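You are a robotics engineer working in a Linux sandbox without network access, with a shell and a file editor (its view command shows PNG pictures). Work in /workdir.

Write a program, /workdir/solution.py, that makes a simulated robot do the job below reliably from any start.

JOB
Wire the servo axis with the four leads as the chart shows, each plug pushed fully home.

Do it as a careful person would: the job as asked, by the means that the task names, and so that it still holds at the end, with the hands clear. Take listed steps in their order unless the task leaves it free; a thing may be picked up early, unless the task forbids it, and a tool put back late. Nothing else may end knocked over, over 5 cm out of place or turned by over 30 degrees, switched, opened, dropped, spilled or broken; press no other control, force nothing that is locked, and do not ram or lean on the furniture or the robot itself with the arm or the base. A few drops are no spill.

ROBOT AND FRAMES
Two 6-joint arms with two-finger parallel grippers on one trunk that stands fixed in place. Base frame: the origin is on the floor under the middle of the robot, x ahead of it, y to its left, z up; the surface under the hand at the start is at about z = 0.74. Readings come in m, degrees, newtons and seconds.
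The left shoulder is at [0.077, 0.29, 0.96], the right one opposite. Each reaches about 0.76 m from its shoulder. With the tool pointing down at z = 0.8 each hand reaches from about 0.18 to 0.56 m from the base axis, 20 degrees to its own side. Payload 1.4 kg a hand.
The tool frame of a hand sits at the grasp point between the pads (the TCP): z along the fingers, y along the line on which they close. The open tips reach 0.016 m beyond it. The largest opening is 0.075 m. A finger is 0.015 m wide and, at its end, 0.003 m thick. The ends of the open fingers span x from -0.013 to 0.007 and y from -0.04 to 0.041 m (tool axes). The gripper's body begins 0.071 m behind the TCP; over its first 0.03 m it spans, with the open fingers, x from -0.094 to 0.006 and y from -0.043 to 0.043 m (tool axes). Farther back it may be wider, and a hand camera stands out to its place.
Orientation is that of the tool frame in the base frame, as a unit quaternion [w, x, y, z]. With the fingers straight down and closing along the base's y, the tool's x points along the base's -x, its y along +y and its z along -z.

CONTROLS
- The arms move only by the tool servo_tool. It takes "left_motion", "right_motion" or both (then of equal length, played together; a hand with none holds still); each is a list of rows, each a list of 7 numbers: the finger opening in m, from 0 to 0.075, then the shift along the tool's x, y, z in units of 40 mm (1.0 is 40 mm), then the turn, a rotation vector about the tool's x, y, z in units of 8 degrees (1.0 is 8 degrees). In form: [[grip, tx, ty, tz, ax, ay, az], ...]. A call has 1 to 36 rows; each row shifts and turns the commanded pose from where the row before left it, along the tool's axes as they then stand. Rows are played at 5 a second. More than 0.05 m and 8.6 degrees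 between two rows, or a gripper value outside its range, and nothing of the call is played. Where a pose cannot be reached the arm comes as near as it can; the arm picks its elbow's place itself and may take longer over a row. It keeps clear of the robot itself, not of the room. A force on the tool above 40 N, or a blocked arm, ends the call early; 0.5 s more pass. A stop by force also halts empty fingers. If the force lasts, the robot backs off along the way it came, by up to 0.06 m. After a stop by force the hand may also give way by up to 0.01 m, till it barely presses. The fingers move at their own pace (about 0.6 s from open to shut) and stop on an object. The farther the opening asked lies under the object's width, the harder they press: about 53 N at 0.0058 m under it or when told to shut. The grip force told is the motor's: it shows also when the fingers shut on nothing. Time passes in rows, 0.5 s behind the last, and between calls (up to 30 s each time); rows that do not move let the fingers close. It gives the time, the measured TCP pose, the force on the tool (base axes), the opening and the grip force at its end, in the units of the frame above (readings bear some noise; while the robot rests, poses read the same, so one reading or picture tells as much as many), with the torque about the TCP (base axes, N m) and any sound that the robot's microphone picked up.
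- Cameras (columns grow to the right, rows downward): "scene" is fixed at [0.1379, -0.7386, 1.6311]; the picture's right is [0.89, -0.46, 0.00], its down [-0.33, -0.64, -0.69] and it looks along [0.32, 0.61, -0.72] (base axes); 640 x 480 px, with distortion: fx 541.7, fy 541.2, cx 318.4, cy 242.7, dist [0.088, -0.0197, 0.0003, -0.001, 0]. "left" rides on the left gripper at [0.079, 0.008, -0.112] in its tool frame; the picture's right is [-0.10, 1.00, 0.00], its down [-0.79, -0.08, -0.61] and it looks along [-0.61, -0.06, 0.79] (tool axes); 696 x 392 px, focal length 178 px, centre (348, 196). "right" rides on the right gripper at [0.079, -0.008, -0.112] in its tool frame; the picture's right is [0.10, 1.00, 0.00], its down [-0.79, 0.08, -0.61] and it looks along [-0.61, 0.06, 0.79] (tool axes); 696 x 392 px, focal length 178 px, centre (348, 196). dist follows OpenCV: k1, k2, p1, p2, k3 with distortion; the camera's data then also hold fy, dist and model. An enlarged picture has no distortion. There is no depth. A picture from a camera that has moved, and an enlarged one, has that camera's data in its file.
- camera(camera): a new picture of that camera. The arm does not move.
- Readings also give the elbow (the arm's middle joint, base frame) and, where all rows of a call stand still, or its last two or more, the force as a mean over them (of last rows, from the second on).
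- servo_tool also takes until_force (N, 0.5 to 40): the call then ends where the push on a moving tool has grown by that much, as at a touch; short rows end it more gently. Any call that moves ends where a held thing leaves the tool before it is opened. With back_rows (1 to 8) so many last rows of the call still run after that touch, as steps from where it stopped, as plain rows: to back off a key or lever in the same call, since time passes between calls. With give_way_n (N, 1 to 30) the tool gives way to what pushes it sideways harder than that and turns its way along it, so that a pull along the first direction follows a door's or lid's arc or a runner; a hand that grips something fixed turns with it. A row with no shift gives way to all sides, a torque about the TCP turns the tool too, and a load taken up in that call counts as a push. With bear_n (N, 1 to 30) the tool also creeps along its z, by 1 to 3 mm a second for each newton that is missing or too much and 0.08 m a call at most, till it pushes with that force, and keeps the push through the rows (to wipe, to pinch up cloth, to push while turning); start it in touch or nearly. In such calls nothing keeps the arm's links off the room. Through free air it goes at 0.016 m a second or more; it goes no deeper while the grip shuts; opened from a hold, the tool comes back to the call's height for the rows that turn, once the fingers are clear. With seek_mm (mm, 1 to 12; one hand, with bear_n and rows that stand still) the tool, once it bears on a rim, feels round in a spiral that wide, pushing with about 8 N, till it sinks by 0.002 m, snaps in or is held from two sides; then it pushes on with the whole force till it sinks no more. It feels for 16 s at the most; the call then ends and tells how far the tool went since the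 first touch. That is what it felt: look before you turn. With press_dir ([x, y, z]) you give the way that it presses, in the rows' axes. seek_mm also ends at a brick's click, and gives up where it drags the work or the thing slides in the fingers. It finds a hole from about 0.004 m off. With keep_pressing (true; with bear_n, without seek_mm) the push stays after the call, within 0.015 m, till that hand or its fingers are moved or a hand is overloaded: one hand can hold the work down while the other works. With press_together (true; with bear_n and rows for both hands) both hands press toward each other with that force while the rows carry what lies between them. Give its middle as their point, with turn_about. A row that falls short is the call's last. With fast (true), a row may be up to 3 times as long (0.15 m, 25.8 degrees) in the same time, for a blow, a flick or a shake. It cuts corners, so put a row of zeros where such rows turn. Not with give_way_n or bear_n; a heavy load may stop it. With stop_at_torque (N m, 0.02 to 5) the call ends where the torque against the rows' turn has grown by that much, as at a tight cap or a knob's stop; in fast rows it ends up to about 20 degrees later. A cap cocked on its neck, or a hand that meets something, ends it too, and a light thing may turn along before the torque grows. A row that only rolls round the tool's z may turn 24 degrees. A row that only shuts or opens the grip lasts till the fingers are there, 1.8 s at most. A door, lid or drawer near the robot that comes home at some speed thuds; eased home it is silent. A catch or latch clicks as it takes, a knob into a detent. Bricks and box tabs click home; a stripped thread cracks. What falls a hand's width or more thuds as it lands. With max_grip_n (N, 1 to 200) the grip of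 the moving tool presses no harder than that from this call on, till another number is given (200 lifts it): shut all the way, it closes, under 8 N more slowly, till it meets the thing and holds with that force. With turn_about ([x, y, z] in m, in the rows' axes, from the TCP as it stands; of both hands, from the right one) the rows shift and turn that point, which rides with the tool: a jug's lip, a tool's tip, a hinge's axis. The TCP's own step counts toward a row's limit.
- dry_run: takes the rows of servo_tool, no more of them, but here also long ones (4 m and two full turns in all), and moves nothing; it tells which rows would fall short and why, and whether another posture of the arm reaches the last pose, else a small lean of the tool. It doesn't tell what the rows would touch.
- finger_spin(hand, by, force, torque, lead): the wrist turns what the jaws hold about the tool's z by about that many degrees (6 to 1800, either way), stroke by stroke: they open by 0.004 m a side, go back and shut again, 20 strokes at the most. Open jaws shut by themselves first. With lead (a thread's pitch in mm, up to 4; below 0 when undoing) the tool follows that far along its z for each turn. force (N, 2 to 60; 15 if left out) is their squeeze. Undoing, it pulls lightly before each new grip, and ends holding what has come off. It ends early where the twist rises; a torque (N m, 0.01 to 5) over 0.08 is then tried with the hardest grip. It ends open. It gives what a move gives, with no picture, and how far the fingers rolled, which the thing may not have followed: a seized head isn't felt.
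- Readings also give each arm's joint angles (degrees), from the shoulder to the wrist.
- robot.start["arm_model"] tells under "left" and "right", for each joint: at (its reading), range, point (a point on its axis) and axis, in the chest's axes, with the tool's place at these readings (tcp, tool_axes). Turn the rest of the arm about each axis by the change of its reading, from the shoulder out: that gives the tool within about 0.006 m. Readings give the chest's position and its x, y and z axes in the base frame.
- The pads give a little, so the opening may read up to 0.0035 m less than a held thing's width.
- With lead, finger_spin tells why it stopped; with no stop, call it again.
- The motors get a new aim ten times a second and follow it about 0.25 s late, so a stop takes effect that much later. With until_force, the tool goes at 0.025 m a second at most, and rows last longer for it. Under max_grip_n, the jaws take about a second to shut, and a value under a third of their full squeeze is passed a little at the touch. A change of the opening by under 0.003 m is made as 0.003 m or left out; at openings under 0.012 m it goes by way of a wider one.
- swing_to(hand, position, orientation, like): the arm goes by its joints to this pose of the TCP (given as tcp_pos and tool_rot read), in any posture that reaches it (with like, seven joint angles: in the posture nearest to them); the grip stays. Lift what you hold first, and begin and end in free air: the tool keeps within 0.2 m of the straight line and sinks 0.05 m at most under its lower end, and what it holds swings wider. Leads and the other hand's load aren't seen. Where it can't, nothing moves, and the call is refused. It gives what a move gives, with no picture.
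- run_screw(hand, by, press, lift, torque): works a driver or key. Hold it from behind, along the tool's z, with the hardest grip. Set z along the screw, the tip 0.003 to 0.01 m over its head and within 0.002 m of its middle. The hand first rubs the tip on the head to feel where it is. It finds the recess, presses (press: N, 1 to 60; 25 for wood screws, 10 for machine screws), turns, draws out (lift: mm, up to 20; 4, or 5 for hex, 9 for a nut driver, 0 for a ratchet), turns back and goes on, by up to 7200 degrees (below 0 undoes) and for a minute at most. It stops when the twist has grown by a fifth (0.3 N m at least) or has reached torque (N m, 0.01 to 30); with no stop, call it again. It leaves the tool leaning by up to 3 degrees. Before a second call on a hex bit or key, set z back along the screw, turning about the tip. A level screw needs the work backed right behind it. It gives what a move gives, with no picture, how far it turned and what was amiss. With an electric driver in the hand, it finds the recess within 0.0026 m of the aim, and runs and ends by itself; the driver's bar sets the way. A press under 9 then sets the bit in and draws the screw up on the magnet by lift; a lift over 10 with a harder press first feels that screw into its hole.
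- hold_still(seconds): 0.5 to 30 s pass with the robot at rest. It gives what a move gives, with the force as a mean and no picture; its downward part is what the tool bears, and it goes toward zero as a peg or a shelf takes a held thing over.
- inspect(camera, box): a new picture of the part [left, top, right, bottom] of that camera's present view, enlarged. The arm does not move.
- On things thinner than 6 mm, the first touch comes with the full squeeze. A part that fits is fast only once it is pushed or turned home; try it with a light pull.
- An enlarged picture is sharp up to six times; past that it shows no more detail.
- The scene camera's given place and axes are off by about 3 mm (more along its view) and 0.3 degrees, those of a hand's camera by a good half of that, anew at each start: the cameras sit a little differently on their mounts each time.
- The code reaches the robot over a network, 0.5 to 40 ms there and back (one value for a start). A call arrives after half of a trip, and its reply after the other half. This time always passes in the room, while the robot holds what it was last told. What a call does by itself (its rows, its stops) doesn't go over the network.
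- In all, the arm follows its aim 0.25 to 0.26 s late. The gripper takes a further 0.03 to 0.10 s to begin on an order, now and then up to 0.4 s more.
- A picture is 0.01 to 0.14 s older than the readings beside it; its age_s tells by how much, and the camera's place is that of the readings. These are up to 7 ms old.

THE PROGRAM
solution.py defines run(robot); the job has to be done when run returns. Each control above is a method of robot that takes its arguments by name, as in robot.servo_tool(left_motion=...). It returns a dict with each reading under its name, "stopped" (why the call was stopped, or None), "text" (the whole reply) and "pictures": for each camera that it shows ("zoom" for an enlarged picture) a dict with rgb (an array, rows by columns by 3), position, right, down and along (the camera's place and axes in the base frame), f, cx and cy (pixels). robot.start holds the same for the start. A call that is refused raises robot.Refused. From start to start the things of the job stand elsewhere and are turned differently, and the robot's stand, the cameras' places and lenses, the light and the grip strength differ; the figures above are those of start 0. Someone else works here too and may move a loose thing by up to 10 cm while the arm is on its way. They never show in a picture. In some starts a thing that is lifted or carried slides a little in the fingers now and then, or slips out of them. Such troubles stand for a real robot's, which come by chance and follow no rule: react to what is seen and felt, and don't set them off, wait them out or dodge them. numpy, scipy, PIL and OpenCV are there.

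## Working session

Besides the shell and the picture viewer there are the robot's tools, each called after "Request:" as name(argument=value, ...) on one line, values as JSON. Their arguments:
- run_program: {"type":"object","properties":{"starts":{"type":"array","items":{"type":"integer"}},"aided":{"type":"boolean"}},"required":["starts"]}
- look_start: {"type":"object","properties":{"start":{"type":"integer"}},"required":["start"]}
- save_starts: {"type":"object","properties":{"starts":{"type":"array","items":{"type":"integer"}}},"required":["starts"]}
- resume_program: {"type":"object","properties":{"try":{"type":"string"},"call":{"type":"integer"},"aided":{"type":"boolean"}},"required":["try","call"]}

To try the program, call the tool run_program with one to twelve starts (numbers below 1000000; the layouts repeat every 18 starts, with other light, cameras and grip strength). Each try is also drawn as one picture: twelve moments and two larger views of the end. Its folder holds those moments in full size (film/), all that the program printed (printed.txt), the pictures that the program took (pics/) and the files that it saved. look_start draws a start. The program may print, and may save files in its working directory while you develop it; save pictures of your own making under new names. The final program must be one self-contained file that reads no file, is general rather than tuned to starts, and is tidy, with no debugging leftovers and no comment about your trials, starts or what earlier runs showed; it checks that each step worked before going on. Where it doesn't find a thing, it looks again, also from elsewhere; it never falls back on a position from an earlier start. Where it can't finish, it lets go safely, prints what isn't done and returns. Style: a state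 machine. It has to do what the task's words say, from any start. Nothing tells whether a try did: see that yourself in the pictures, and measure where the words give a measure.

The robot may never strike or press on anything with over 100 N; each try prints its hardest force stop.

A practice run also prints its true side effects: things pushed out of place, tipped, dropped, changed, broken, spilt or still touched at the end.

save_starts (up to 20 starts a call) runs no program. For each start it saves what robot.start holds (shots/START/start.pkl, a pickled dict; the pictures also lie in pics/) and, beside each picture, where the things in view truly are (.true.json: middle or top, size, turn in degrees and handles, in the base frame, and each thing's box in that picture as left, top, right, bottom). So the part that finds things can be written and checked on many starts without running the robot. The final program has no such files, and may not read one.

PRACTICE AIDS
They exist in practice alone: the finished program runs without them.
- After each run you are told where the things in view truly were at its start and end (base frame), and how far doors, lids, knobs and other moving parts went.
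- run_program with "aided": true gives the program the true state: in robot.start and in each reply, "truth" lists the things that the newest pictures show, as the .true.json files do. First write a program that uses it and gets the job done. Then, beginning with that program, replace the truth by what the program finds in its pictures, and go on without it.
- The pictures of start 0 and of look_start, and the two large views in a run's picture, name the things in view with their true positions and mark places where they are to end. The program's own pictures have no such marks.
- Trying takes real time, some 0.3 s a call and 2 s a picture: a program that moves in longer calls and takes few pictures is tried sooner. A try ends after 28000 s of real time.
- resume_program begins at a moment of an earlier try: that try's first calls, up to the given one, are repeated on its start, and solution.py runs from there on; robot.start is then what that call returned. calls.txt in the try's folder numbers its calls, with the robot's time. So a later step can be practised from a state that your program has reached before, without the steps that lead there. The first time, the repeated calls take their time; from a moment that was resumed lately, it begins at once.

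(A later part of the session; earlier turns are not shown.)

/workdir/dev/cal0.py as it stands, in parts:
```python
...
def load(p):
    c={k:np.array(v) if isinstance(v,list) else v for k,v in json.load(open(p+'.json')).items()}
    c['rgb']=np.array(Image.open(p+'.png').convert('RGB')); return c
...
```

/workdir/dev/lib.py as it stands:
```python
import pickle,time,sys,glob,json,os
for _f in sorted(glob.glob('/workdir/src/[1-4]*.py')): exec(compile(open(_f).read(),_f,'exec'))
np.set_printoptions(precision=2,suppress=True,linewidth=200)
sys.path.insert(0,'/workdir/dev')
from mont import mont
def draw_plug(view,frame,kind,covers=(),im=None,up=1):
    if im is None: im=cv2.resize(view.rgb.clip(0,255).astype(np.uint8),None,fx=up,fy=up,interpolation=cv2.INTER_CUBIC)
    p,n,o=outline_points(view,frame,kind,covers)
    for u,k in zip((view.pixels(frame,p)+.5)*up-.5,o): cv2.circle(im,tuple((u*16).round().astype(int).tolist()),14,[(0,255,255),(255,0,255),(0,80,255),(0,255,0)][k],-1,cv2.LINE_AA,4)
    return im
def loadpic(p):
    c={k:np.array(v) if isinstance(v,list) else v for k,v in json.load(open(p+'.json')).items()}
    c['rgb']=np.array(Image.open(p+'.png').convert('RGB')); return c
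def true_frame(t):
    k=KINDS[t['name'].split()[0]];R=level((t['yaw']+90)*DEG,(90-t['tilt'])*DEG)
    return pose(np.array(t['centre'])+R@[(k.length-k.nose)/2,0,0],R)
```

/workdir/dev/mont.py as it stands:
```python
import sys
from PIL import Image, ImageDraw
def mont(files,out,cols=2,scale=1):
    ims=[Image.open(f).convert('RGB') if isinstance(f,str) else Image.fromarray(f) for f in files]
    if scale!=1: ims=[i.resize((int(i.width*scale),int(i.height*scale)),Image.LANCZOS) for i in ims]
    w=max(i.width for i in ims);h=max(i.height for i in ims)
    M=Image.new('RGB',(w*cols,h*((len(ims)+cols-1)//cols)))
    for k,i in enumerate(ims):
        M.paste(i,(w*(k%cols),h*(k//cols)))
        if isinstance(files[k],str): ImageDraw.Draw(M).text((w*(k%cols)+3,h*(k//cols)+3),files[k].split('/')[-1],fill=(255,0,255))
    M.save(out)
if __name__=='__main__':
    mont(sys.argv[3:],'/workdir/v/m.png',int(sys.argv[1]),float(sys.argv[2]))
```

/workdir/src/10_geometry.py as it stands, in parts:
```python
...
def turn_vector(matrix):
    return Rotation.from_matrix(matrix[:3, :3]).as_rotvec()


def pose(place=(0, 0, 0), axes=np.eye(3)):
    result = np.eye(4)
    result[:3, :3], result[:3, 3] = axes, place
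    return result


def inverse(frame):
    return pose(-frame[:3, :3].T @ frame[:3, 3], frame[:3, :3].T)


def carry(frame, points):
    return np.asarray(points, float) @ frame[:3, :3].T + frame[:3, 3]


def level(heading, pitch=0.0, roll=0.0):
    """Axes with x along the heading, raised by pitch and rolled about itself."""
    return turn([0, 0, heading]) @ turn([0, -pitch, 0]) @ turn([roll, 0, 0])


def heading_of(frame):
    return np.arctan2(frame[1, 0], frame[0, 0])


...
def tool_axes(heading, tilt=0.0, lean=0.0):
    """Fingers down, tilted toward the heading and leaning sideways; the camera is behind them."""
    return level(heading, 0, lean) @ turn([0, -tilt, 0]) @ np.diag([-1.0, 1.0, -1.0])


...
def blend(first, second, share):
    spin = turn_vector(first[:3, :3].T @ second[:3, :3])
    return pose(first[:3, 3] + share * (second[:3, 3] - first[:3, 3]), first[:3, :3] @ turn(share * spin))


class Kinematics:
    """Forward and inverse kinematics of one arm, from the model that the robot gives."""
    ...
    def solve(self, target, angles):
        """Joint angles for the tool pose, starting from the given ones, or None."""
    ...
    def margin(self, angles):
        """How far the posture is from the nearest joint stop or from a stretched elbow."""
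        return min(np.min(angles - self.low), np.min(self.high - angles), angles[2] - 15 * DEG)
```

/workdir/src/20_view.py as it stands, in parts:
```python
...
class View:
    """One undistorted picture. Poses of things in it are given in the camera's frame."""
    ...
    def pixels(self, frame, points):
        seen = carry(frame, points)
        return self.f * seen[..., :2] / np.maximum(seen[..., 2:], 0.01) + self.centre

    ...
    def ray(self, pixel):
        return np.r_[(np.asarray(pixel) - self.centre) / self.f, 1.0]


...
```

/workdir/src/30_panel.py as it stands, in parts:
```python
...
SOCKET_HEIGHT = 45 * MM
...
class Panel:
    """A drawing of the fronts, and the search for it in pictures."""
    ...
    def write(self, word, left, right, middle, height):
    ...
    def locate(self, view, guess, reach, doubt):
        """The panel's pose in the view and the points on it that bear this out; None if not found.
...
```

View /workdir/v/m.png

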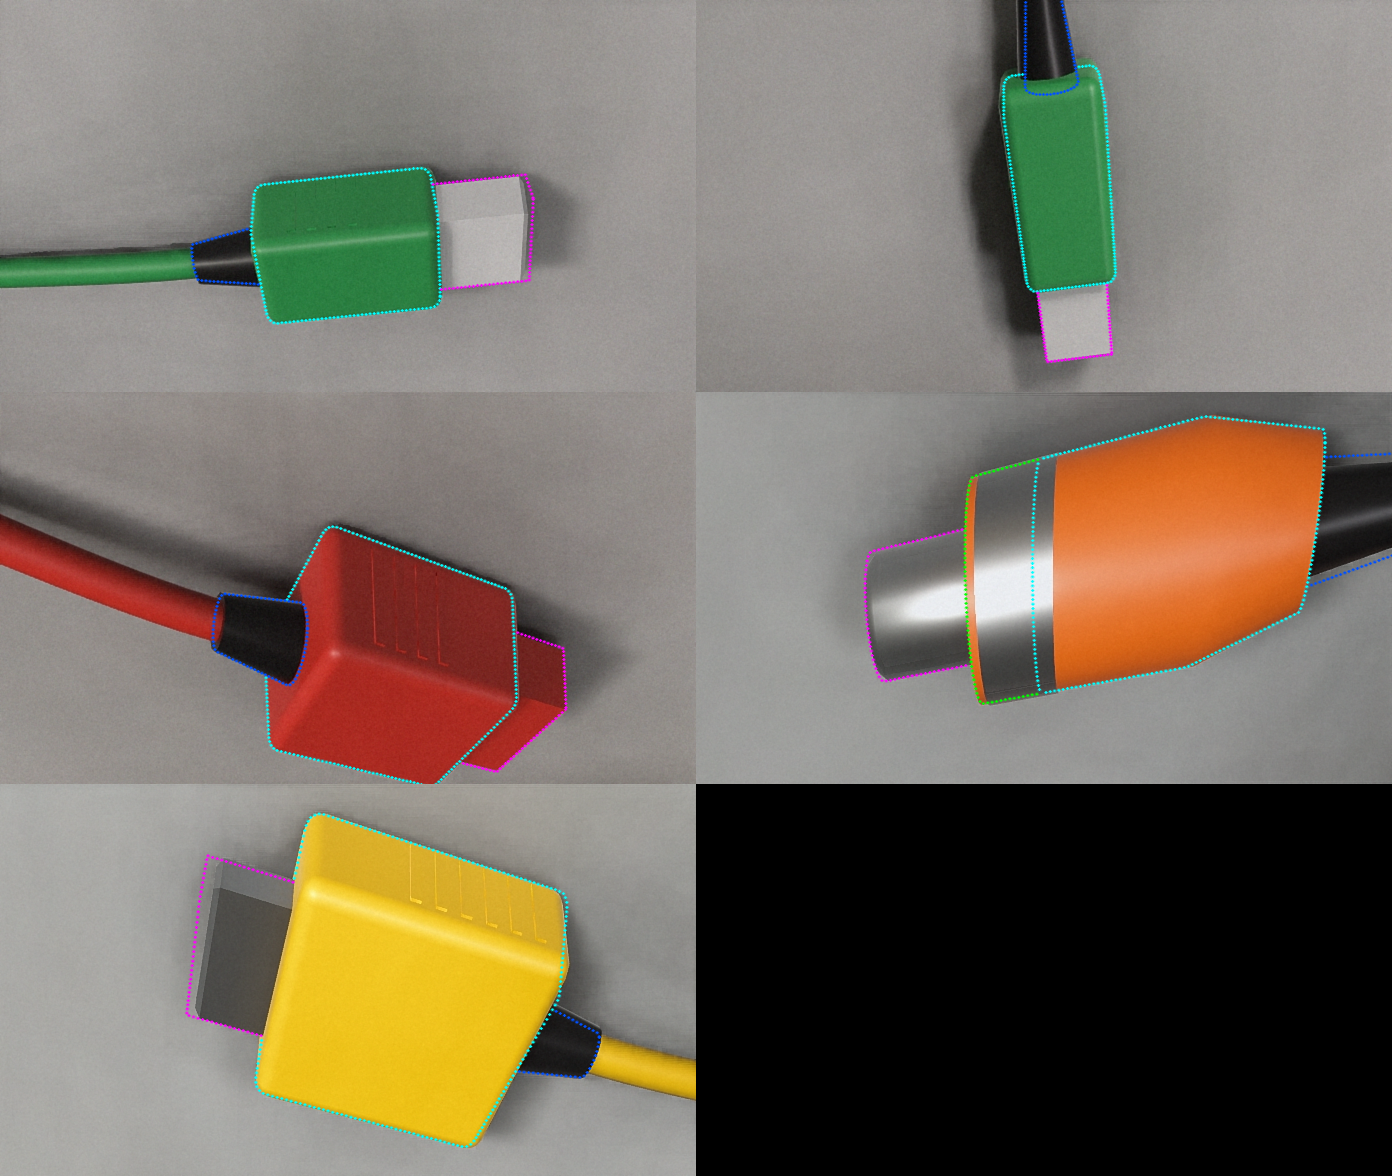

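```bash
cd /workdir; cat > src/50_arm.py <<'EOF'


# ---------------------------------------------------------------- the arms

WIDE = 0.075


class Link:
    """The line to the robot; keeps its newest readings."""

    def __init__(self, robot):
        self.robot = robot
        self.readings = robot.start

    def call(self, control, **arguments):
        reply = getattr(self.robot, control)(**arguments)
        if "left_tcp_pos" in reply:
            self.readings = reply
        return reply


class Arm:
    """One arm with its gripper and camera. Its poses are in the base frame as the motors read it."""

    def __init__(self, link, side):
        start = link.robot.start
        self.link, self.side = link, side
        self.sign = 1 if side == "left" else -1
        chest = pose(start["chest position"], np.array(start["chest axes"]).T)
        self.kinematics = Kinematics(start["arm_model"][side], chest)
        self.lens = View(start["pictures"][side])
        self.mount = inverse(self.tool) @ self.lens.camera
        self.balance = np.ones(3)
        self.aim = self.tool
        self.opening = WIDE

    def reading(self, name):
        return self.link.readings[f"{self.side}_{name}"]

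    @property
    def tool(self):
        w, x, y, z = self.reading("tool_rot")
        return pose(self.reading("tcp_pos"), Rotation.from_quat([x, y, z, w]).as_matrix())

    @property
    def angles(self):
        return np.radians(self.reading("joint angles"))[self.kinematics.used]

    @property
    def force(self):
        return np.array(self.reading("wrist_force"))

    def look(self, zoom=1.0, at=None):
        """A picture from the hand, enlarged about a point that is given in the camera's frame."""
        size = self.lens.size / zoom
        middle = self.lens.size / 2 if at is None else self.lens.pixels(np.eye(4), at)
        corner = np.clip(middle - size / 2, 0, self.lens.size - size)
        box = [int(round(v)) for v in (*corner, *(corner + size))]
        return View(self.link.call("inspect", camera=self.side, box=box)["pictures"]["zoom"], self.balance)

    def row(self, target):
        step = inverse(self.aim) @ target
        self.aim = target
        return [float(v) for v in (self.opening, *(step[:3, 3] / 0.04), *(turn_vector(step) / (8 * DEG)))]

    def play(self, rows, **options):
        """Play rows; False if the robot stopped them early."""
        for first in range(0, len(rows), 36):
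            reply = self.link.call("servo_tool", **{f"{self.side}_motion": rows[first:first + 36]}, **options)
            if reply["stopped"]:
                self.aim = self.tool
                return False
        return True

    def move(self, *waypoints, pace=0.025, rest=0, **options):
        """Go through the poses in straight lines, at most pace metres a row."""
        rows = []
        for target in waypoints:
            origin = self.aim
            distance, angle = gap(origin, target)
            count = max(1, int(np.ceil(max(distance / pace, angle / min(7.5 * DEG, 5 * pace)))))
            rows += [self.row(blend(origin, target, (i + 1) / count)) for i in range(count)]
        return self.play(rows + [self.row(self.aim) for _ in range(rest)], **options)

    def grip(self, opening, **options):
        self.opening = opening
        self.play([self.row(self.aim) for _ in range(3)], **options)
        return self.reading("grip_width")

    def settle(self, target, tolerance=0.5 * MM, tries=5):
        """Bring the soft arm to the pose as read, by aiming beyond it by what it lacks."""
        for _ in range(tries):
            distance, angle = gap(self.tool, target)
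            if distance < tolerance and angle < 0.5 * DEG + 5 * tolerance:
                return True
            aim = self.aim @ inverse(self.tool) @ target
            if gap(aim, target)[0] > 0.02 or not self.move(aim, pace=0.01, rest=1):
                return False
        return gap(self.tool, target)[0] < 2 * tolerance
EOF
cat > dev/devlog.py <<'EOF'


import pickle
np.set_printoptions(precision=2, suppress=True, linewidth=200)
LOG = []
NOTES = {}
_call = Link.call
def _logged(self, control, **k):
    o = _call(self, control, **k)
    LOG.append(dict(name=control, args=k, out=o, readings={a: b for a, b in self.readings.items() if a not in ('pictures', 'truth', 'text', 'arm_model')}, notes=dict(NOTES)))
    return o
Link.call = _logged
def save(robot):
    for e in LOG:
        for p in (e['out'].get('pictures') or {}).values():
            if isinstance(p['rgb'], np.ndarray): p['shape'] = p['rgb'].shape; p['sum'] = int(p['rgb'].sum()); p['rgb'] = None
    pickle.dump(dict(start=robot.start, log=LOG), open('log.pkl', 'wb'))
def truth_plugs(link):
    out = {}
    for e in [link.robot.start] + [x['out'] for x in LOG]:
        for t in e.get('truth', []):
            if 'plug' in t['name']: out[t['name'], tuple(round(c, 2) for c in t['centre'])] = t
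    return list(out.values())
def true_frame(t):
    k = KINDS[t['name'].split()[0]]; R = level((t['yaw'] + 90) * DEG, (90 - t['tilt']) * DEG)
    return pose(np.array(t['centre']) + R @ [(k.length - k.nose) / 2, 0, 0], R)
EOF
cat > dev/e4.py <<'EOF'
def run(robot):
    link=Link(robot);arms=[Arm(link,s) for s in('left','right')]
    try:
        for a in arms:
            NOTES['tag']='over';a.opening=0.0
            a.move(pose([.33,a.sign*.33,1.0],tool_axes(a.sign*40*DEG)))
        for a in arms:
            NOTES['tag']='over'
            a.move(pose([.46,a.sign*.30,.99],tool_axes(a.sign*80*DEG,15*DEG)),rest=1)
            a.look(1); a.look(1.7,[0,-.25,1])
            NOTES['tag']='panel'
            a.move(pose([.38,a.sign*.2,.93],tool_axes(0,50*DEG)),pose([.38,a.sign*.08,.91],tool_axes(-a.sign*10*DEG,60*DEG)),rest=1)
            a.look(1); a.look(2,[0,-.33,1])
            a.move(pose([.38,a.sign*.3,.93],tool_axes(0,40*DEG)))
            NOTES['tag']='plug'
            done=set()
            for t in sorted(truth_plugs(link),key=lambda t:t['centre'][0]):
                if t['centre'][1]*a.sign<0 or t['name'] in done: continue
                done.add(t['name']);F=true_frame(t);hd=heading_of(F)
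                for tilt,lean in((30,0),(15,0),(45,0),(30,15),(45,15),(15,15)):
                    T=pose(carry(F,[-.015,0,.05]),tool_axes(hd,tilt*DEG,-a.sign*lean*DEG))
                    q=a.kinematics.solve(T,a.angles)
                    if q is not None and a.kinematics.margin(q)>5*DEG: break
                else: continue
                if T[0,3]>.5 and abs(T[1,3])<.33: continue
                a.opening=.05;NOTES['plug']=t
                U=T.copy();U[2,3]=.9
                a.move(U,T,rest=1)
                a.look(3,carry(inverse(a.tool@a.mount)@F,[-.015,0,0]))
                a.move(U)
            a.move(pose([.33,a.sign*.36,.97],tool_axes(a.sign*40*DEG)))
        link.call('camera',camera='scene')
    finally: save(robot)
EOF
cat src/[1-5]*.py dev/devlog.py dev/e4.py > solution.py
```

```text
(no output)
```

Request:
run_program(starts=[1], aided=true)

```text
start 1: the program ran to its end; ended at 42 s after 28 calls; force stops 0; side effects: none; picture: runs/005_start1/film.png
truly, at the start (base frame, m): red power lead middle [0.436, 0.287, 0.744]; red plug middle [0.44, 0.399, 0.748], turned -26.0 degrees; red plug middle [0.521, 0.36, 0.748], turned -26.0 degrees; green network lead middle [0.551, 0.173, 0.79]; green plug middle [0.475, 0.225, 0.747], turned 17.0 degrees; yellow encoder lead middle [0.31, -0.359, 0.743]; yellow plug middle [0.292, -0.469, 0.747], turned -166.0 degrees; yellow plug middle [0.379, -0.447, 0.747], turned -166.0 degrees; orange motor lead middle [0.672, -0.328, 0.745]; orange plug middle [0.601, -0.416, 0.75], turned 164.0 degrees; orange plug middle [0.688, -0.44, 0.75], turned 165.0 degrees
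truly, at the end (base frame, m): red power lead middle [0.436, 0.287, 0.744]; red plug middle [0.44, 0.399, 0.748], turned -26.0 degrees; red plug middle [0.521, 0.36, 0.748], turned -26.0 degrees; green network lead middle [0.551, 0.173, 0.79]; green plug middle [0.475, 0.225, 0.747], turned 17.0 degrees; yellow encoder lead middle [0.31, -0.359, 0.743]; yellow plug middle [0.292, -0.469, 0.747], turned -166.0 degrees; yellow plug middle [0.379, -0.447, 0.747], turned -166.0 degrees; orange motor lead middle [0.672, -0.328, 0.745]; orange plug middle [0.601, -0.416, 0.75], turned 164.0 degrees; orange plug middle [0.688, -0.44, 0.75], turned 165.0 degrees
```

```bash
cd /workdir/runs/005_start1/pics; ls *.png | tr '\n' ' '; python3 /workdir/dev/mont.py 3 0.9 $(ls *zoom.png)
```

```text
000_left.png 000_right.png 000_scene.png 005_zoom.png 006_zoom.png 008_zoom.png 009_zoom.png 013_zoom.png 018_zoom.png 019_zoom.png 022_zoom.png 023_zoom.png 027_zoom.png 031_zoom.png 034_scene.png 
```

View /workdir/v/m.png

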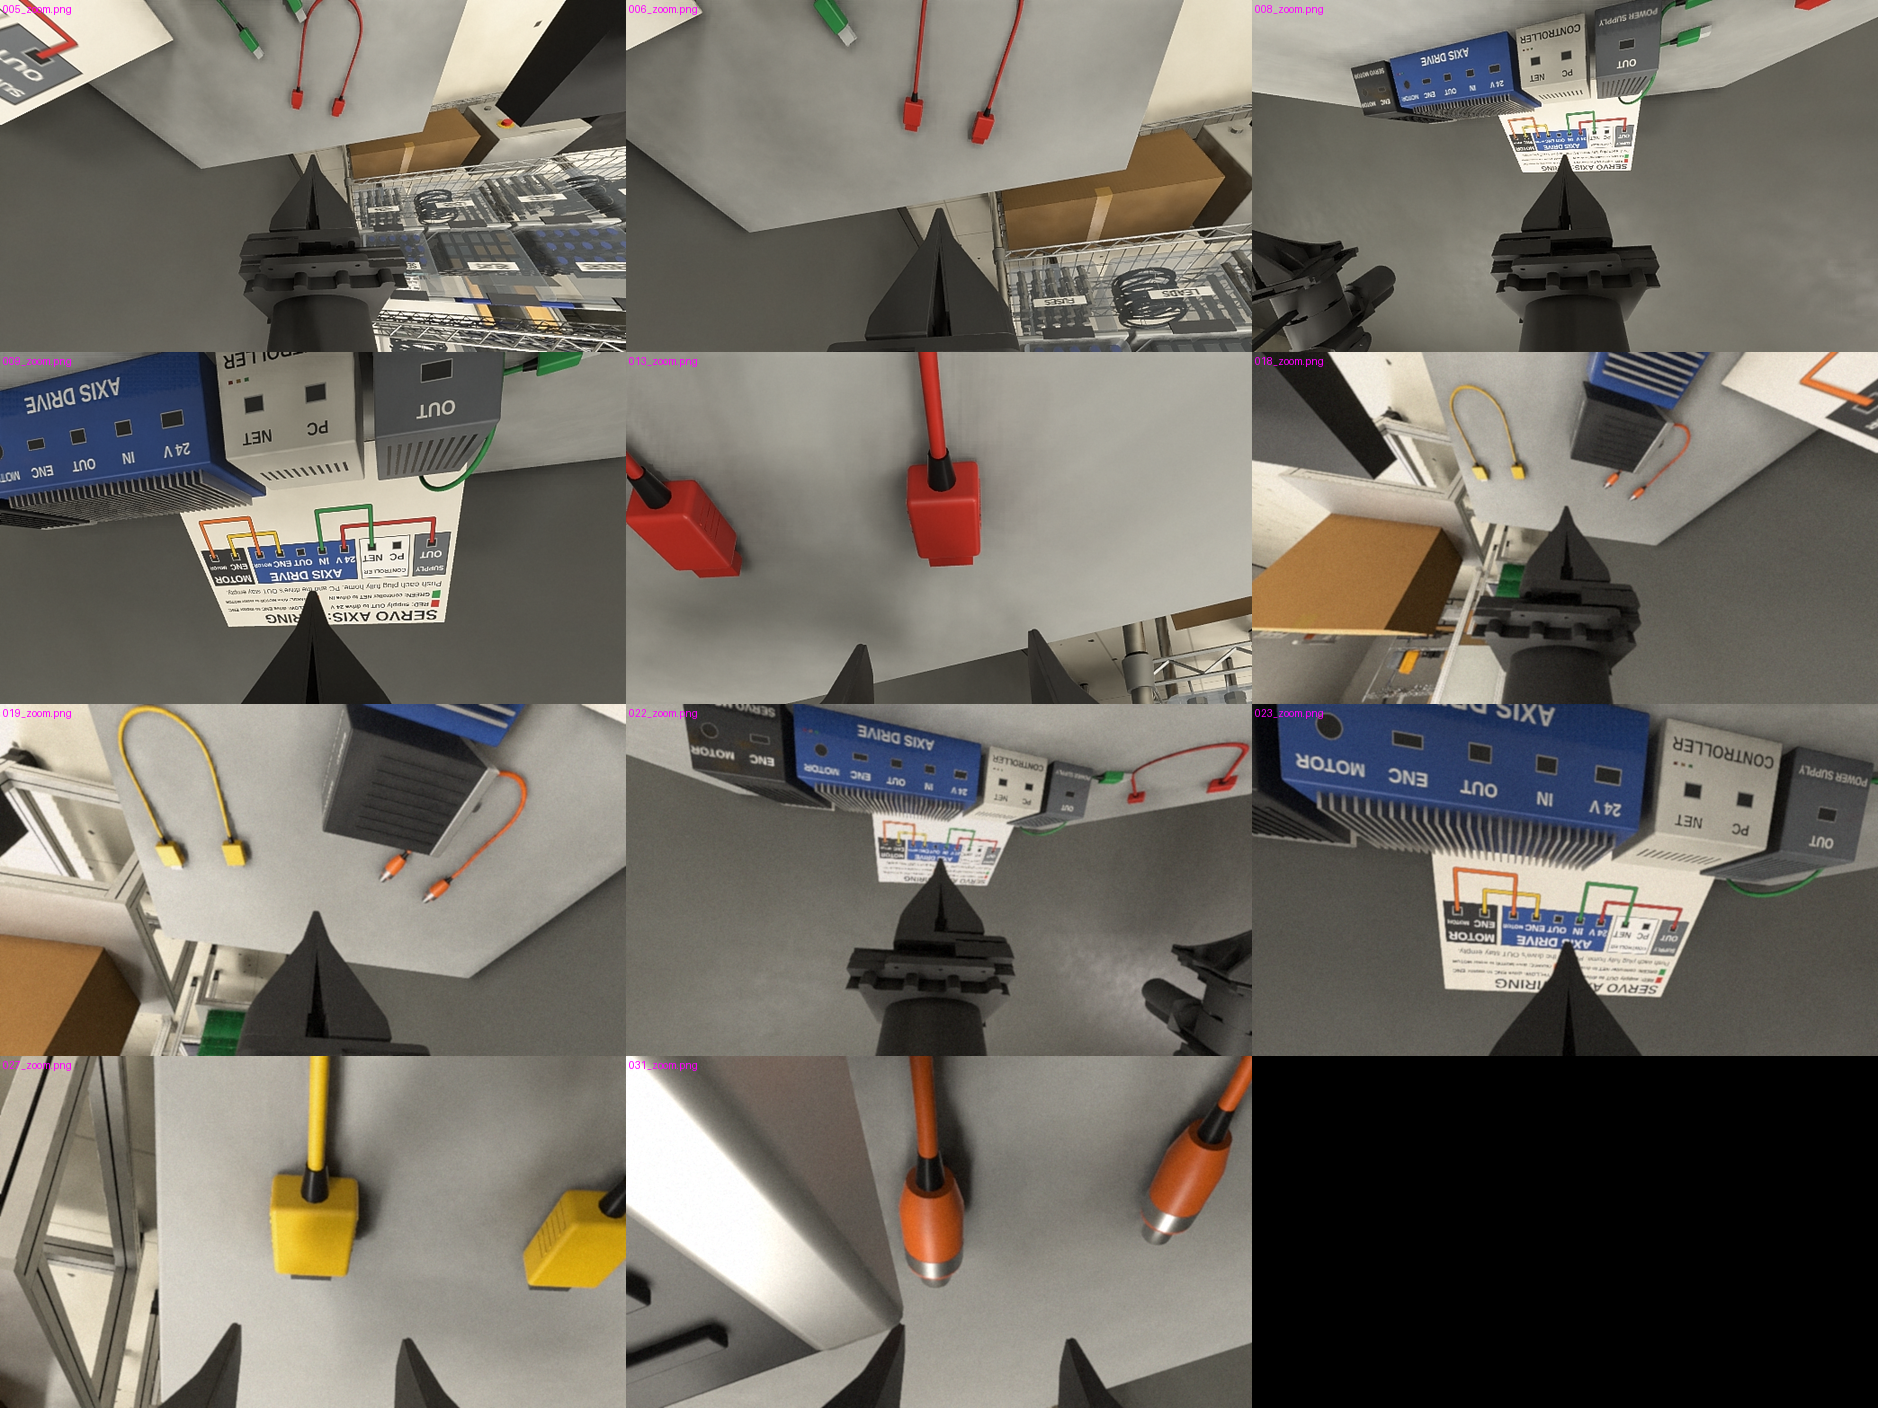

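```bash
cd /workdir; cat > dev/e5.py <<'EOF'
def run(robot):
    link=Link(robot);arms=[Arm(link,s) for s in('left','right')]
    try:
        for a in arms:
            NOTES['tag']='over';a.opening=0.0
            a.move(pose([.33,a.sign*.36,1.0],tool_axes(a.sign*40*DEG)),pace=.04)
        for a in arms:
            NOTES['tag']='panel'
            a.move(pose([.33,a.sign*.08,.93],tool_axes(-a.sign*10*DEG,45*DEG)),rest=1,pace=.04)
            a.look(1); a.look(1.8,[0,-.4,1])
            NOTES['tag']='over'
            a.move(pose([.40,a.sign*.40,1.0],tool_axes(a.sign*15*DEG,20*DEG)),rest=1,pace=.04)
            a.look(1.4,[0,-.4,1])
            a.move(pose([.46,a.sign*.36,1.0],tool_axes(a.sign*80*DEG,-5*DEG)),rest=1,pace=.04)
            a.look(1.4,[0,-.4,1])
            a.move(pose([.30,a.sign*.40,.97],tool_axes(a.sign*30*DEG)),pace=.04)
        link.call('camera',camera='scene')
    finally: save(robot)
EOF
cat src/[1-5]*.py dev/devlog.py dev/e5.py > solution.py
```

```text
(no output)
```

Request:
run_program(starts=[0,1,2,3,4,5,6,7,8], aided=true)

```text
start 0: the program ran to its end; ended at 23 s after 19 calls; force stops 0; side effects: none; picture: runs/006_start0/film.png
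truly, at the start (base frame, m): red power lead middle [0.58, 0.233, 0.754]; green network lead middle [0.396, 0.279, 0.743]; green plug middle [0.375, 0.391, 0.747], turned -13.0 degrees; green plug middle [0.463, 0.371, 0.747], turned -13.0 degrees; yellow encoder lead middle [0.437, -0.272, 0.744]; yellow plug middle [0.4, -0.351, 0.747], turned 171.0 degrees; yellow plug middle [0.468, -0.384, 0.747], turned 171.0 degrees; orange motor lead middle [0.659, -0.407, 0.745]; orange plug middle [0.601, -0.471, 0.75], turned 143.0 degrees; orange plug middle [0.673, -0.525, 0.75], turned 143.0 degrees
truly, at the end (base frame, m): red power lead middle [0.58, 0.233, 0.754]; green network lead middle [0.396, 0.279, 0.743]; green plug middle [0.375, 0.391, 0.747], turned -13.0 degrees; green plug middle [0.463, 0.371, 0.747], turned -13.0 degrees; yellow encoder lead middle [0.437, -0.272, 0.744]; yellow plug middle [0.4, -0.351, 0.747], turned 171.0 degrees; yellow plug middle [0.468, -0.384, 0.747], turned 171.0 degrees; orange motor lead middle [0.659, -0.407, 0.745]; orange plug middle [0.601, -0.471, 0.75], turned 143.0 degrees; orange plug middle [0.673, -0.525, 0.75], turned 143.0 degrees

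start 1: the program ran to its end; ended at 22 s after 19 calls; force stops 0; side effects: none; picture: runs/006_start1/film.png
truly, at the start (base frame, m): red power lead middle [0.436, 0.287, 0.744]; red plug middle [0.44, 0.399, 0.748], turned -26.0 degrees; red plug middle [0.521, 0.36, 0.748], turned -26.0 degrees; green network lead middle [0.551, 0.173, 0.79]; green plug middle [0.475, 0.225, 0.747], turned 17.0 degrees; yellow encoder lead middle [0.31, -0.359, 0.743]; yellow plug middle [0.292, -0.469, 0.747], turned -166.0 degrees; yellow plug middle [0.379, -0.447, 0.747], turned -166.0 degrees; orange motor lead middle [0.672, -0.328, 0.745]; orange plug middle [0.601, -0.416, 0.75], turned 164.0 degrees; orange plug middle [0.688, -0.44, 0.75], turned 165.0 degrees
truly, at the end (base frame, m): red power lead middle [0.436, 0.287, 0.744]; red plug middle [0.44, 0.399, 0.748], turned -26.0 degrees; red plug middle [0.521, 0.36, 0.748], turned -26.0 degrees; green network lead middle [0.551, 0.173, 0.79]; green plug middle [0.475, 0.225, 0.747], turned 17.0 degrees; yellow encoder lead middle [0.31, -0.359, 0.743]; yellow plug middle [0.292, -0.469, 0.747], turned -166.0 degrees; yellow plug middle [0.379, -0.447, 0.747], turned -166.0 degrees; orange motor lead middle [0.672, -0.328, 0.745]; orange plug middle [0.601, -0.416, 0.75], turned 164.0 degrees; orange plug middle [0.688, -0.44, 0.75], turned 165.0 degrees

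start 2: the program ran to its end; ended at 23 s after 19 calls; force stops 0; side effects: none; picture: runs/006_start2/film.png
truly, at the start (base frame, m): red power lead middle [0.635, 0.393, 0.744]; red plug middle [0.628, 0.502, 0.748], turned -16.0 degrees; red plug middle [0.714, 0.477, 0.748], turned -16.0 degrees; green network lead middle [0.449, 0.294, 0.743]; green plug middle [0.391, 0.366, 0.747], turned 33.0 degrees; green plug middle [0.467, 0.414, 0.747], turned 33.0 degrees; yellow encoder lead middle [0.375, -0.151, 0.743]; yellow plug middle [0.356, -0.261, 0.747], turned -166.0 degrees; yellow plug middle [0.443, -0.239, 0.747], turned -166.0 degrees; orange motor lead middle [0.526, -0.232, 0.749]; orange plug middle [0.517, -0.31, 0.75], turned -148.0 degrees; orange plug middle [0.593, -0.262, 0.75], turned -148.0 degrees
truly, at the end (base frame, m): red plug middle [0.628, 0.502, 0.748], turned -16.0 degrees; green network lead middle [0.449, 0.294, 0.743]; green plug middle [0.391, 0.366, 0.747], turned 33.0 degrees; green plug middle [0.467, 0.414, 0.747], turned 33.0 degrees; yellow encoder lead middle [0.375, -0.151, 0.743]; yellow plug middle [0.356, -0.261, 0.747], turned -166.0 degrees; yellow plug middle [0.443, -0.239, 0.747], turned -166.0 degrees; orange motor lead middle [0.526, -0.232, 0.749]; orange plug middle [0.517, -0.31, 0.75], turned -148.0 degrees; orange plug middle [0.593, -0.262, 0.75], turned -148.0 degrees

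start 3: the program ran to its end; ended at 23 s after 19 calls; force stops 0; side effects: none; picture: runs/006_start3/film.png
truly, at the start (base frame, m): red power lead middle [0.665, 0.283, 0.744]; red plug middle [0.59, 0.366, 0.748], turned 18.0 degrees; red plug middle [0.676, 0.394, 0.748], turned 18.0 degrees; green network lead middle [0.332, 0.286, 0.743]; green plug middle [0.327, 0.399, 0.747], turned -21.0 degrees; green plug middle [0.411, 0.367, 0.747], turned -21.0 degrees; yellow encoder lead middle [0.416, -0.442, 0.743]; yellow plug middle [0.442, -0.55, 0.747], turned -143.0 degrees; yellow plug middle [0.513, -0.495, 0.747], turned -143.0 degrees; orange motor lead middle [0.567, -0.319, 0.745]; orange plug middle [0.525, -0.414, 0.75], turned -168.0 degrees; orange plug middle [0.613, -0.395, 0.75], turned -168.0 degrees
truly, at the end (base frame, m): red power lead middle [0.665, 0.283, 0.744]; red plug middle [0.59, 0.366, 0.748], turned 18.0 degrees; red plug middle [0.676, 0.394, 0.748], turned 18.0 degrees; green network lead middle [0.332, 0.286, 0.743]; green plug middle [0.327, 0.399, 0.747], turned -21.0 degrees; green plug middle [0.411, 0.367, 0.747], turned -21.0 degrees; yellow encoder lead middle [0.416, -0.442, 0.743]; yellow plug middle [0.442, -0.55, 0.747], turned -143.0 degrees; yellow plug middle [0.513, -0.495, 0.747], turned -143.0 degrees; orange motor lead middle [0.567, -0.319, 0.745]; orange plug middle [0.525, -0.414, 0.75], turned -168.0 degrees; orange plug middle [0.613, -0.395, 0.75], turned -168.0 degrees

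start 4: the program ran to its end; ended at 23 s after 19 calls; force stops 0; side effects: none; picture: runs/006_start4/film.png
truly, at the start (base frame, m): red power lead middle [0.612, 0.357, 0.744]; red plug middle [0.636, 0.466, 0.748], turned -36.0 degrees; red plug middle [0.709, 0.414, 0.748], turned -36.0 degrees; green network lead middle [0.422, 0.212, 0.743]; green plug middle [0.403, 0.324, 0.747], turned -13.0 degrees; green plug middle [0.491, 0.303, 0.747], turned -16.0 degrees; yellow encoder lead middle [0.408, -0.4, 0.744]; yellow plug middle [0.335, -0.49, 0.747], turned 170.0 degrees; yellow plug middle [0.424, -0.506, 0.747], turned 170.0 degrees; orange motor lead middle [0.544, -0.318, 0.745]; orange plug middle [0.438, -0.373, 0.75], turned 162.0 degrees; orange plug middle [0.525, -0.399, 0.75], turned 163.0 degrees
truly, at the end (base frame, m): red power lead middle [0.612, 0.357, 0.744]; red plug middle [0.636, 0.466, 0.748], turned -36.0 degrees; red plug middle [0.709, 0.414, 0.748], turned -36.0 degrees; green network lead middle [0.422, 0.212, 0.743]; green plug middle [0.403, 0.324, 0.747], turned -13.0 degrees; green plug middle [0.491, 0.303, 0.747], turned -16.0 degrees; yellow encoder lead middle [0.408, -0.4, 0.744]; yellow plug middle [0.335, -0.49, 0.747], turned 170.0 degrees; yellow plug middle [0.424, -0.506, 0.747], turned 170.0 degrees; orange motor lead middle [0.544, -0.318, 0.745]; orange plug middle [0.438, -0.373, 0.75], turned 162.0 degrees; orange plug middle [0.525, -0.399, 0.75], turned 163.0 degrees

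start 5: the program ran to its end; ended at 23 s after 19 calls; force stops 0; side effects: none; picture: runs/006_start5/film.png
truly, at the start (base frame, m): red power lead middle [0.553, 0.36, 0.744]; red plug middle [0.443, 0.406, 0.748], turned 22.0 degrees; red plug middle [0.526, 0.44, 0.748], turned 22.0 degrees; green network lead middle [0.534, 0.463, 0.743]; green plug middle [0.442, 0.53, 0.747], turned 31.0 degrees; green plug middle [0.519, 0.576, 0.747], turned 31.0 degrees; yellow encoder lead middle [0.42, -0.144, 0.743]; yellow plug middle [0.375, -0.246, 0.747], turned -180.0 degrees; yellow plug middle [0.465, -0.246, 0.747], turned 180.0 degrees; orange motor lead middle [0.574, -0.223, 0.745]; orange plug middle [0.536, -0.318, 0.75], turned -176.0 degrees; orange plug middle [0.626, -0.311, 0.75], turned -176.0 degrees
truly, at the end (base frame, m): red power lead middle [0.553, 0.36, 0.744]; red plug middle [0.443, 0.406, 0.748], turned 22.0 degrees; red plug middle [0.526, 0.44, 0.748], turned 22.0 degrees; green network lead middle [0.534, 0.463, 0.743]; green plug middle [0.442, 0.53, 0.747], turned 31.0 degrees; green plug middle [0.519, 0.576, 0.747], turned 31.0 degrees; yellow encoder lead middle [0.42, -0.144, 0.743]; yellow plug middle [0.375, -0.246, 0.747], turned -180.0 degrees; yellow plug middle [0.465, -0.246, 0.747], turned 180.0 degrees; orange motor lead middle [0.574, -0.223, 0.745]; orange plug middle [0.536, -0.318, 0.75], turned -176.0 degrees; orange plug middle [0.626, -0.311, 0.75], turned -176.0 degrees

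start 6: the program ran to its end; ended at 22 s after 19 calls; force stops 0; side effects: none; picture: runs/006_start6/film.png
truly, at the start (base frame, m): red power lead middle [0.718, 0.327, 0.744]; red plug middle [0.634, 0.402, 0.748], turned 24.0 degrees; red plug middle [0.716, 0.439, 0.748], turned 24.0 degrees; green network lead middle [0.416, 0.248, 0.743]; green plug middle [0.359, 0.346, 0.747], turned 7.0 degrees; green plug middle [0.448, 0.356, 0.747], turned 7.0 degrees; yellow encoder lead middle [0.427, -0.399, 0.743]; yellow plug middle [0.354, -0.483, 0.747], turned 163.0 degrees; yellow plug middle [0.44, -0.509, 0.747], turned 163.0 degrees; orange motor lead middle [0.646, -0.301, 0.746]; orange plug middle [0.664, -0.365, 0.75], turned -165.0 degrees; orange plug middle [0.751, -0.341, 0.75], turned -165.0 degrees
truly, at the end (base frame, m): red power lead middle [0.718, 0.327, 0.744]; red plug middle [0.634, 0.402, 0.748], turned 24.0 degrees; red plug middle [0.716, 0.439, 0.748], turned 24.0 degrees; green network lead middle [0.416, 0.248, 0.743]; green plug middle [0.359, 0.346, 0.747], turned 7.0 degrees; green plug middle [0.448, 0.356, 0.747], turned 7.0 degrees; yellow encoder lead middle [0.427, -0.399, 0.743]; yellow plug middle [0.354, -0.483, 0.747], turned 163.0 degrees; yellow plug middle [0.44, -0.509, 0.747], turned 163.0 degrees; orange motor lead middle [0.646, -0.301, 0.746]; orange plug middle [0.664, -0.365, 0.75], turned -165.0 degrees; orange plug middle [0.751, -0.341, 0.75], turned -165.0 degrees

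start 7: the program ran to its end; ended at 22 s after 19 calls; force stops 0; side effects: none; picture: runs/006_start7/film.png
truly, at the start (base frame, m): red plug middle [0.685, 0.253, 0.748], turned -33.0 degrees; green network lead middle [0.342, 0.194, 0.743]; green plug middle [0.331, 0.307, 0.747], turned -18.0 degrees; green plug middle [0.416, 0.28, 0.747], turned -17.0 degrees; yellow encoder lead middle [0.398, -0.256, 0.743]; yellow plug middle [0.32, -0.336, 0.747], turned 159.0 degrees; yellow plug middle [0.404, -0.368, 0.747], turned 159.0 degrees; orange motor lead middle [0.604, -0.346, 0.745]; orange plug middle [0.584, -0.454, 0.75], turned -170.0 degrees; orange plug middle [0.672, -0.438, 0.75], turned -170.0 degrees
truly, at the end (base frame, m): red plug middle [0.685, 0.253, 0.748], turned -33.0 degrees; green network lead middle [0.342, 0.194, 0.743]; green plug middle [0.331, 0.307, 0.747], turned -18.0 degrees; green plug middle [0.416, 0.28, 0.747], turned -17.0 degrees; yellow encoder lead middle [0.398, -0.256, 0.743]; yellow plug middle [0.32, -0.336, 0.747], turned 159.0 degrees; yellow plug middle [0.404, -0.368, 0.747], turned 159.0 degrees; orange motor lead middle [0.604, -0.346, 0.745]; orange plug middle [0.584, -0.454, 0.75], turned -170.0 degrees; orange plug middle [0.672, -0.438, 0.75], turned -170.0 degrees

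start 8: the program ran to its end; ended at 23 s after 19 calls; force stops 0; side effects: none; picture: runs/006_start8/film.png
truly, at the start (base frame, m): red power lead middle [0.552, 0.244, 0.746]; red plug middle [0.451, 0.288, 0.748], turned 3.0 degrees; red plug middle [0.541, 0.293, 0.748], turned 3.0 degrees; green network lead middle [0.476, 0.289, 0.743]; green plug middle [0.439, 0.39, 0.747], turned 1.0 degrees; green plug middle [0.529, 0.392, 0.747], turned 1.0 degrees; yellow encoder lead middle [0.394, -0.368, 0.743]; yellow plug middle [0.34, -0.466, 0.747], turned 175.0 degrees; yellow plug middle [0.429, -0.474, 0.747], turned 175.0 degrees; orange motor lead middle [0.634, -0.313, 0.745]; orange plug middle [0.658, -0.39, 0.75], turned -158.0 degrees; orange plug middle [0.742, -0.356, 0.75], turned -158.0 degrees
truly, at the end (base frame, m): red plug middle [0.451, 0.288, 0.748], turned 3.0 degrees; green network lead middle [0.476, 0.289, 0.743]; green plug middle [0.439, 0.39, 0.747], turned 1.0 degrees; green plug middle [0.529, 0.392, 0.747], turned 1.0 degrees; yellow encoder lead middle [0.394, -0.368, 0.743]; yellow plug middle [0.34, -0.466, 0.747], turned 175.0 degrees; yellow plug middle [0.429, -0.474, 0.747], turned 175.0 degrees; orange motor lead middle [0.634, -0.313, 0.745]; orange plug middle [0.658, -0.39, 0.75], turned -158.0 degrees; orange plug middle [0.742, -0.356, 0.75], turned -158.0 degrees
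```

```bash
cd /workdir; cat >> src/30_panel.py <<'EOF'

    def discover(self, view):
        """Like locate, but with no guess: it starts from the long blue front of the drive."""
        hue, saturation, value = cv2.split(cv2.cvtColor(view.rgb, cv2.COLOR_RGB2HSV))
        blue = ((np.abs(hue - 222) < 25) & (saturation > 0.35) & (value > 25)).astype(np.uint8)
        count, labels, stats, _ = cv2.connectedComponentsWithStats(blue)
        best = None
        for label in 1 + np.argsort(-stats[1:, cv2.CC_STAT_AREA])[:2]:
            spots = view.on_level(np.argwhere(labels == label)[:, ::-1], TABLE_Z + 0.04)[:, :2]
            middle = np.median(spots, axis=0)
            if not 0.2 < middle[0] < 0.8:
                continue
            for heading in np.arange(-32, 33, 8) * DEG:
                guess = pose([*middle, TABLE_Z + SOCKET_HEIGHT], level(heading))
                found = self.locate(view, inverse(view.camera) @ guess, (45, 25), 6)
                if found and (best is None or len(found[1]) > len(best[1])):
                    best = found
        return best and self.locate(view, best[0], 3, 5)
EOF
python3 - <<'EOF'
p='/workdir/src/20_view.py';s=open(p).read()
s=s.replace('''        return np.r_[(np.asarray(pixel) - self.centre) / self.f, 1.0]
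''','''        flat = (np.asarray(pixel) - self.centre) / self.f
        return np.concatenate([flat, np.ones_like(flat[..., :1])], axis=-1)

    def on_level(self, pixels, height):
        """Where the pixels' rays meet the level plane at that height, in the base frame."""
        rays = self.ray(pixels) @ self.camera[:3, :3].T
        return self.camera[:3, 3] + rays * (height - self.camera[2, 3]) / np.minimum(rays[..., 2:], -0.02)
''')
s=s.replace("count, labels, stats","_, labels, stats")
open(p,'w').write(s)
EOF
cat >> dev/lib.py <<'EOF'
def loadrun(d):
    L=pickle.load(open(d+'/log.pkl','rb'))
    files=[f for f in sorted(glob.glob(d+'/pics/*.png')) if not f.split('/')[-1].startswith('000_')]
    pics=[p for e in L['log'] for p in (e['out'].get('pictures') or {}).values()]
    assert len(files)==len(pics),(len(files),len(pics))
    class Lazy(dict):
        def __getitem__(s,k):
            return np.array(Image.open(s['file']).convert('RGB')) if k=='rgb' else dict.__getitem__(s,k)
    i=0
    for e in L['log']:
        for k,p in (e['out'].get('pictures') or {}).items():
            e['pic']=Lazy(p,file=files[i]);i+=1
    return L['start'],L['log']
def all_truth(start,log):
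    out={}
    for e in [start]+[x['out'] for x in log]:
        for t in e.get('truth',[]):
            if 'lead' not in t['name']: out[t['name'],tuple(round(c,2) for c in t['centre'])]=t
    return list(out.values())
EOF
cat > dev/t_disc.py <<'EOF'
exec(open('/workdir/dev/lib.py').read())
P=Panel()
for d in sorted(glob.glob('runs/00[67]_*'),key=lambda d:int(d.split('start')[1])):
    st,log=loadrun(d);line=d[9:]
    for e in log:
        if 'pic' in e and e['notes']['tag']=='panel' and e['pic']['f']>200:
            v=View(e['pic']);t0=time.time();r=P.discover(v)
            if r is None: line+=' NONE';continue
            T=v.camera@r[0];line+=f" | {e['args']['camera'][0]} n={len(r[1])} y[{r[1][:,1].min()*1000:.0f},{r[1][:,1].max()*1000:.0f}] {T[:3,3]*1000} {turn_vector(T)/DEG}"
    ch=[t for t in all_truth(st,log) if 'chart' in t['name']]
    print(line,[(t['centre'],t['yaw']) for t in ch][:1],'%.1f'%(time.time()-t0))
EOF
python3 dev/t_disc.py
```

```text
start0 | l n=81 y[-210,308] [477.75 -78.46 768.81] [ 1.21  1.95 -1.01] | r n=81 y[-210,308] [478.77 -79.37 772.39] [0.18 1.91 0.27] [([0.761, -0.155, 0.873], -90.0)] 0.6
start1 | l n=82 y[-210,308] [ 480.54 -120.73  757.03] [ 2.33  3.02 -0.15] | r n=78 y[-207,308] [ 481.43 -126.3   775.37] [-0.68  1.44  2.23] [] 0.6
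start2 | l n=74 y[-207,308] [493.89  17.8  795.74] [-1.05 -1.97  2.78] | r n=82 y[-210,308] [478.58  25.81 776.28] [-0.97  0.36  1.96] [([0.765, 0.162, 0.873], -91.0)] 0.5
start3 | l n=72 y[-207,308] [ 474.84 -101.5   796.1 ] [-2.86 -0.32 -0.63] | r n=82 y[-210,308] [483.99 -88.87 779.78] [-0.41  0.37 -2.02] [] 0.5
start4 | l n=74 y[-207,308] [472.81 -87.4  776.35] [ 2.93 -0.45 -4.01] | r n=82 y[-210,308] [478.43 -58.   792.28] [ 4.41 -1.21 -0.16] [([0.76, -0.012, 0.873], -77.0)] 0.6
start5 | l n=82 y[-210,308] [483.34   9.03 796.48] [-5.01 -0.82  4.14] | r n=82 y[-210,308] [474.26  29.18 780.25] [-0.9   0.24  3.01] [] 0.6
start6 | l n=64 y[-207,308] [485.47 -77.29 771.4 ] [0.46 1.73 0.63] | r n=82 y[-210,308] [480.83 -67.7  790.48] [ 2.27 -1.32 -0.42] [([0.755, -0.038, 0.873], -93.0)] 0.7
start7 | l n=82 y[-210,308] [480.04 -95.95 796.81] [-3.39 -0.12  1.24] | r n=82 y[-210,308] [488.12 -79.27 778.89] [-1.81 -0.12  1.14] [([0.784, -0.123, 0.873], -86.0)] 0.7
start8 | l n=60 y[-180,308] [533.15 -71.3  771.4 ] [0.24 1.56 1.37] | r n=75 y[-210,295] [529.76 -70.83 781.46] [ 3.82  0.42 -2.08] [] 0.7
```

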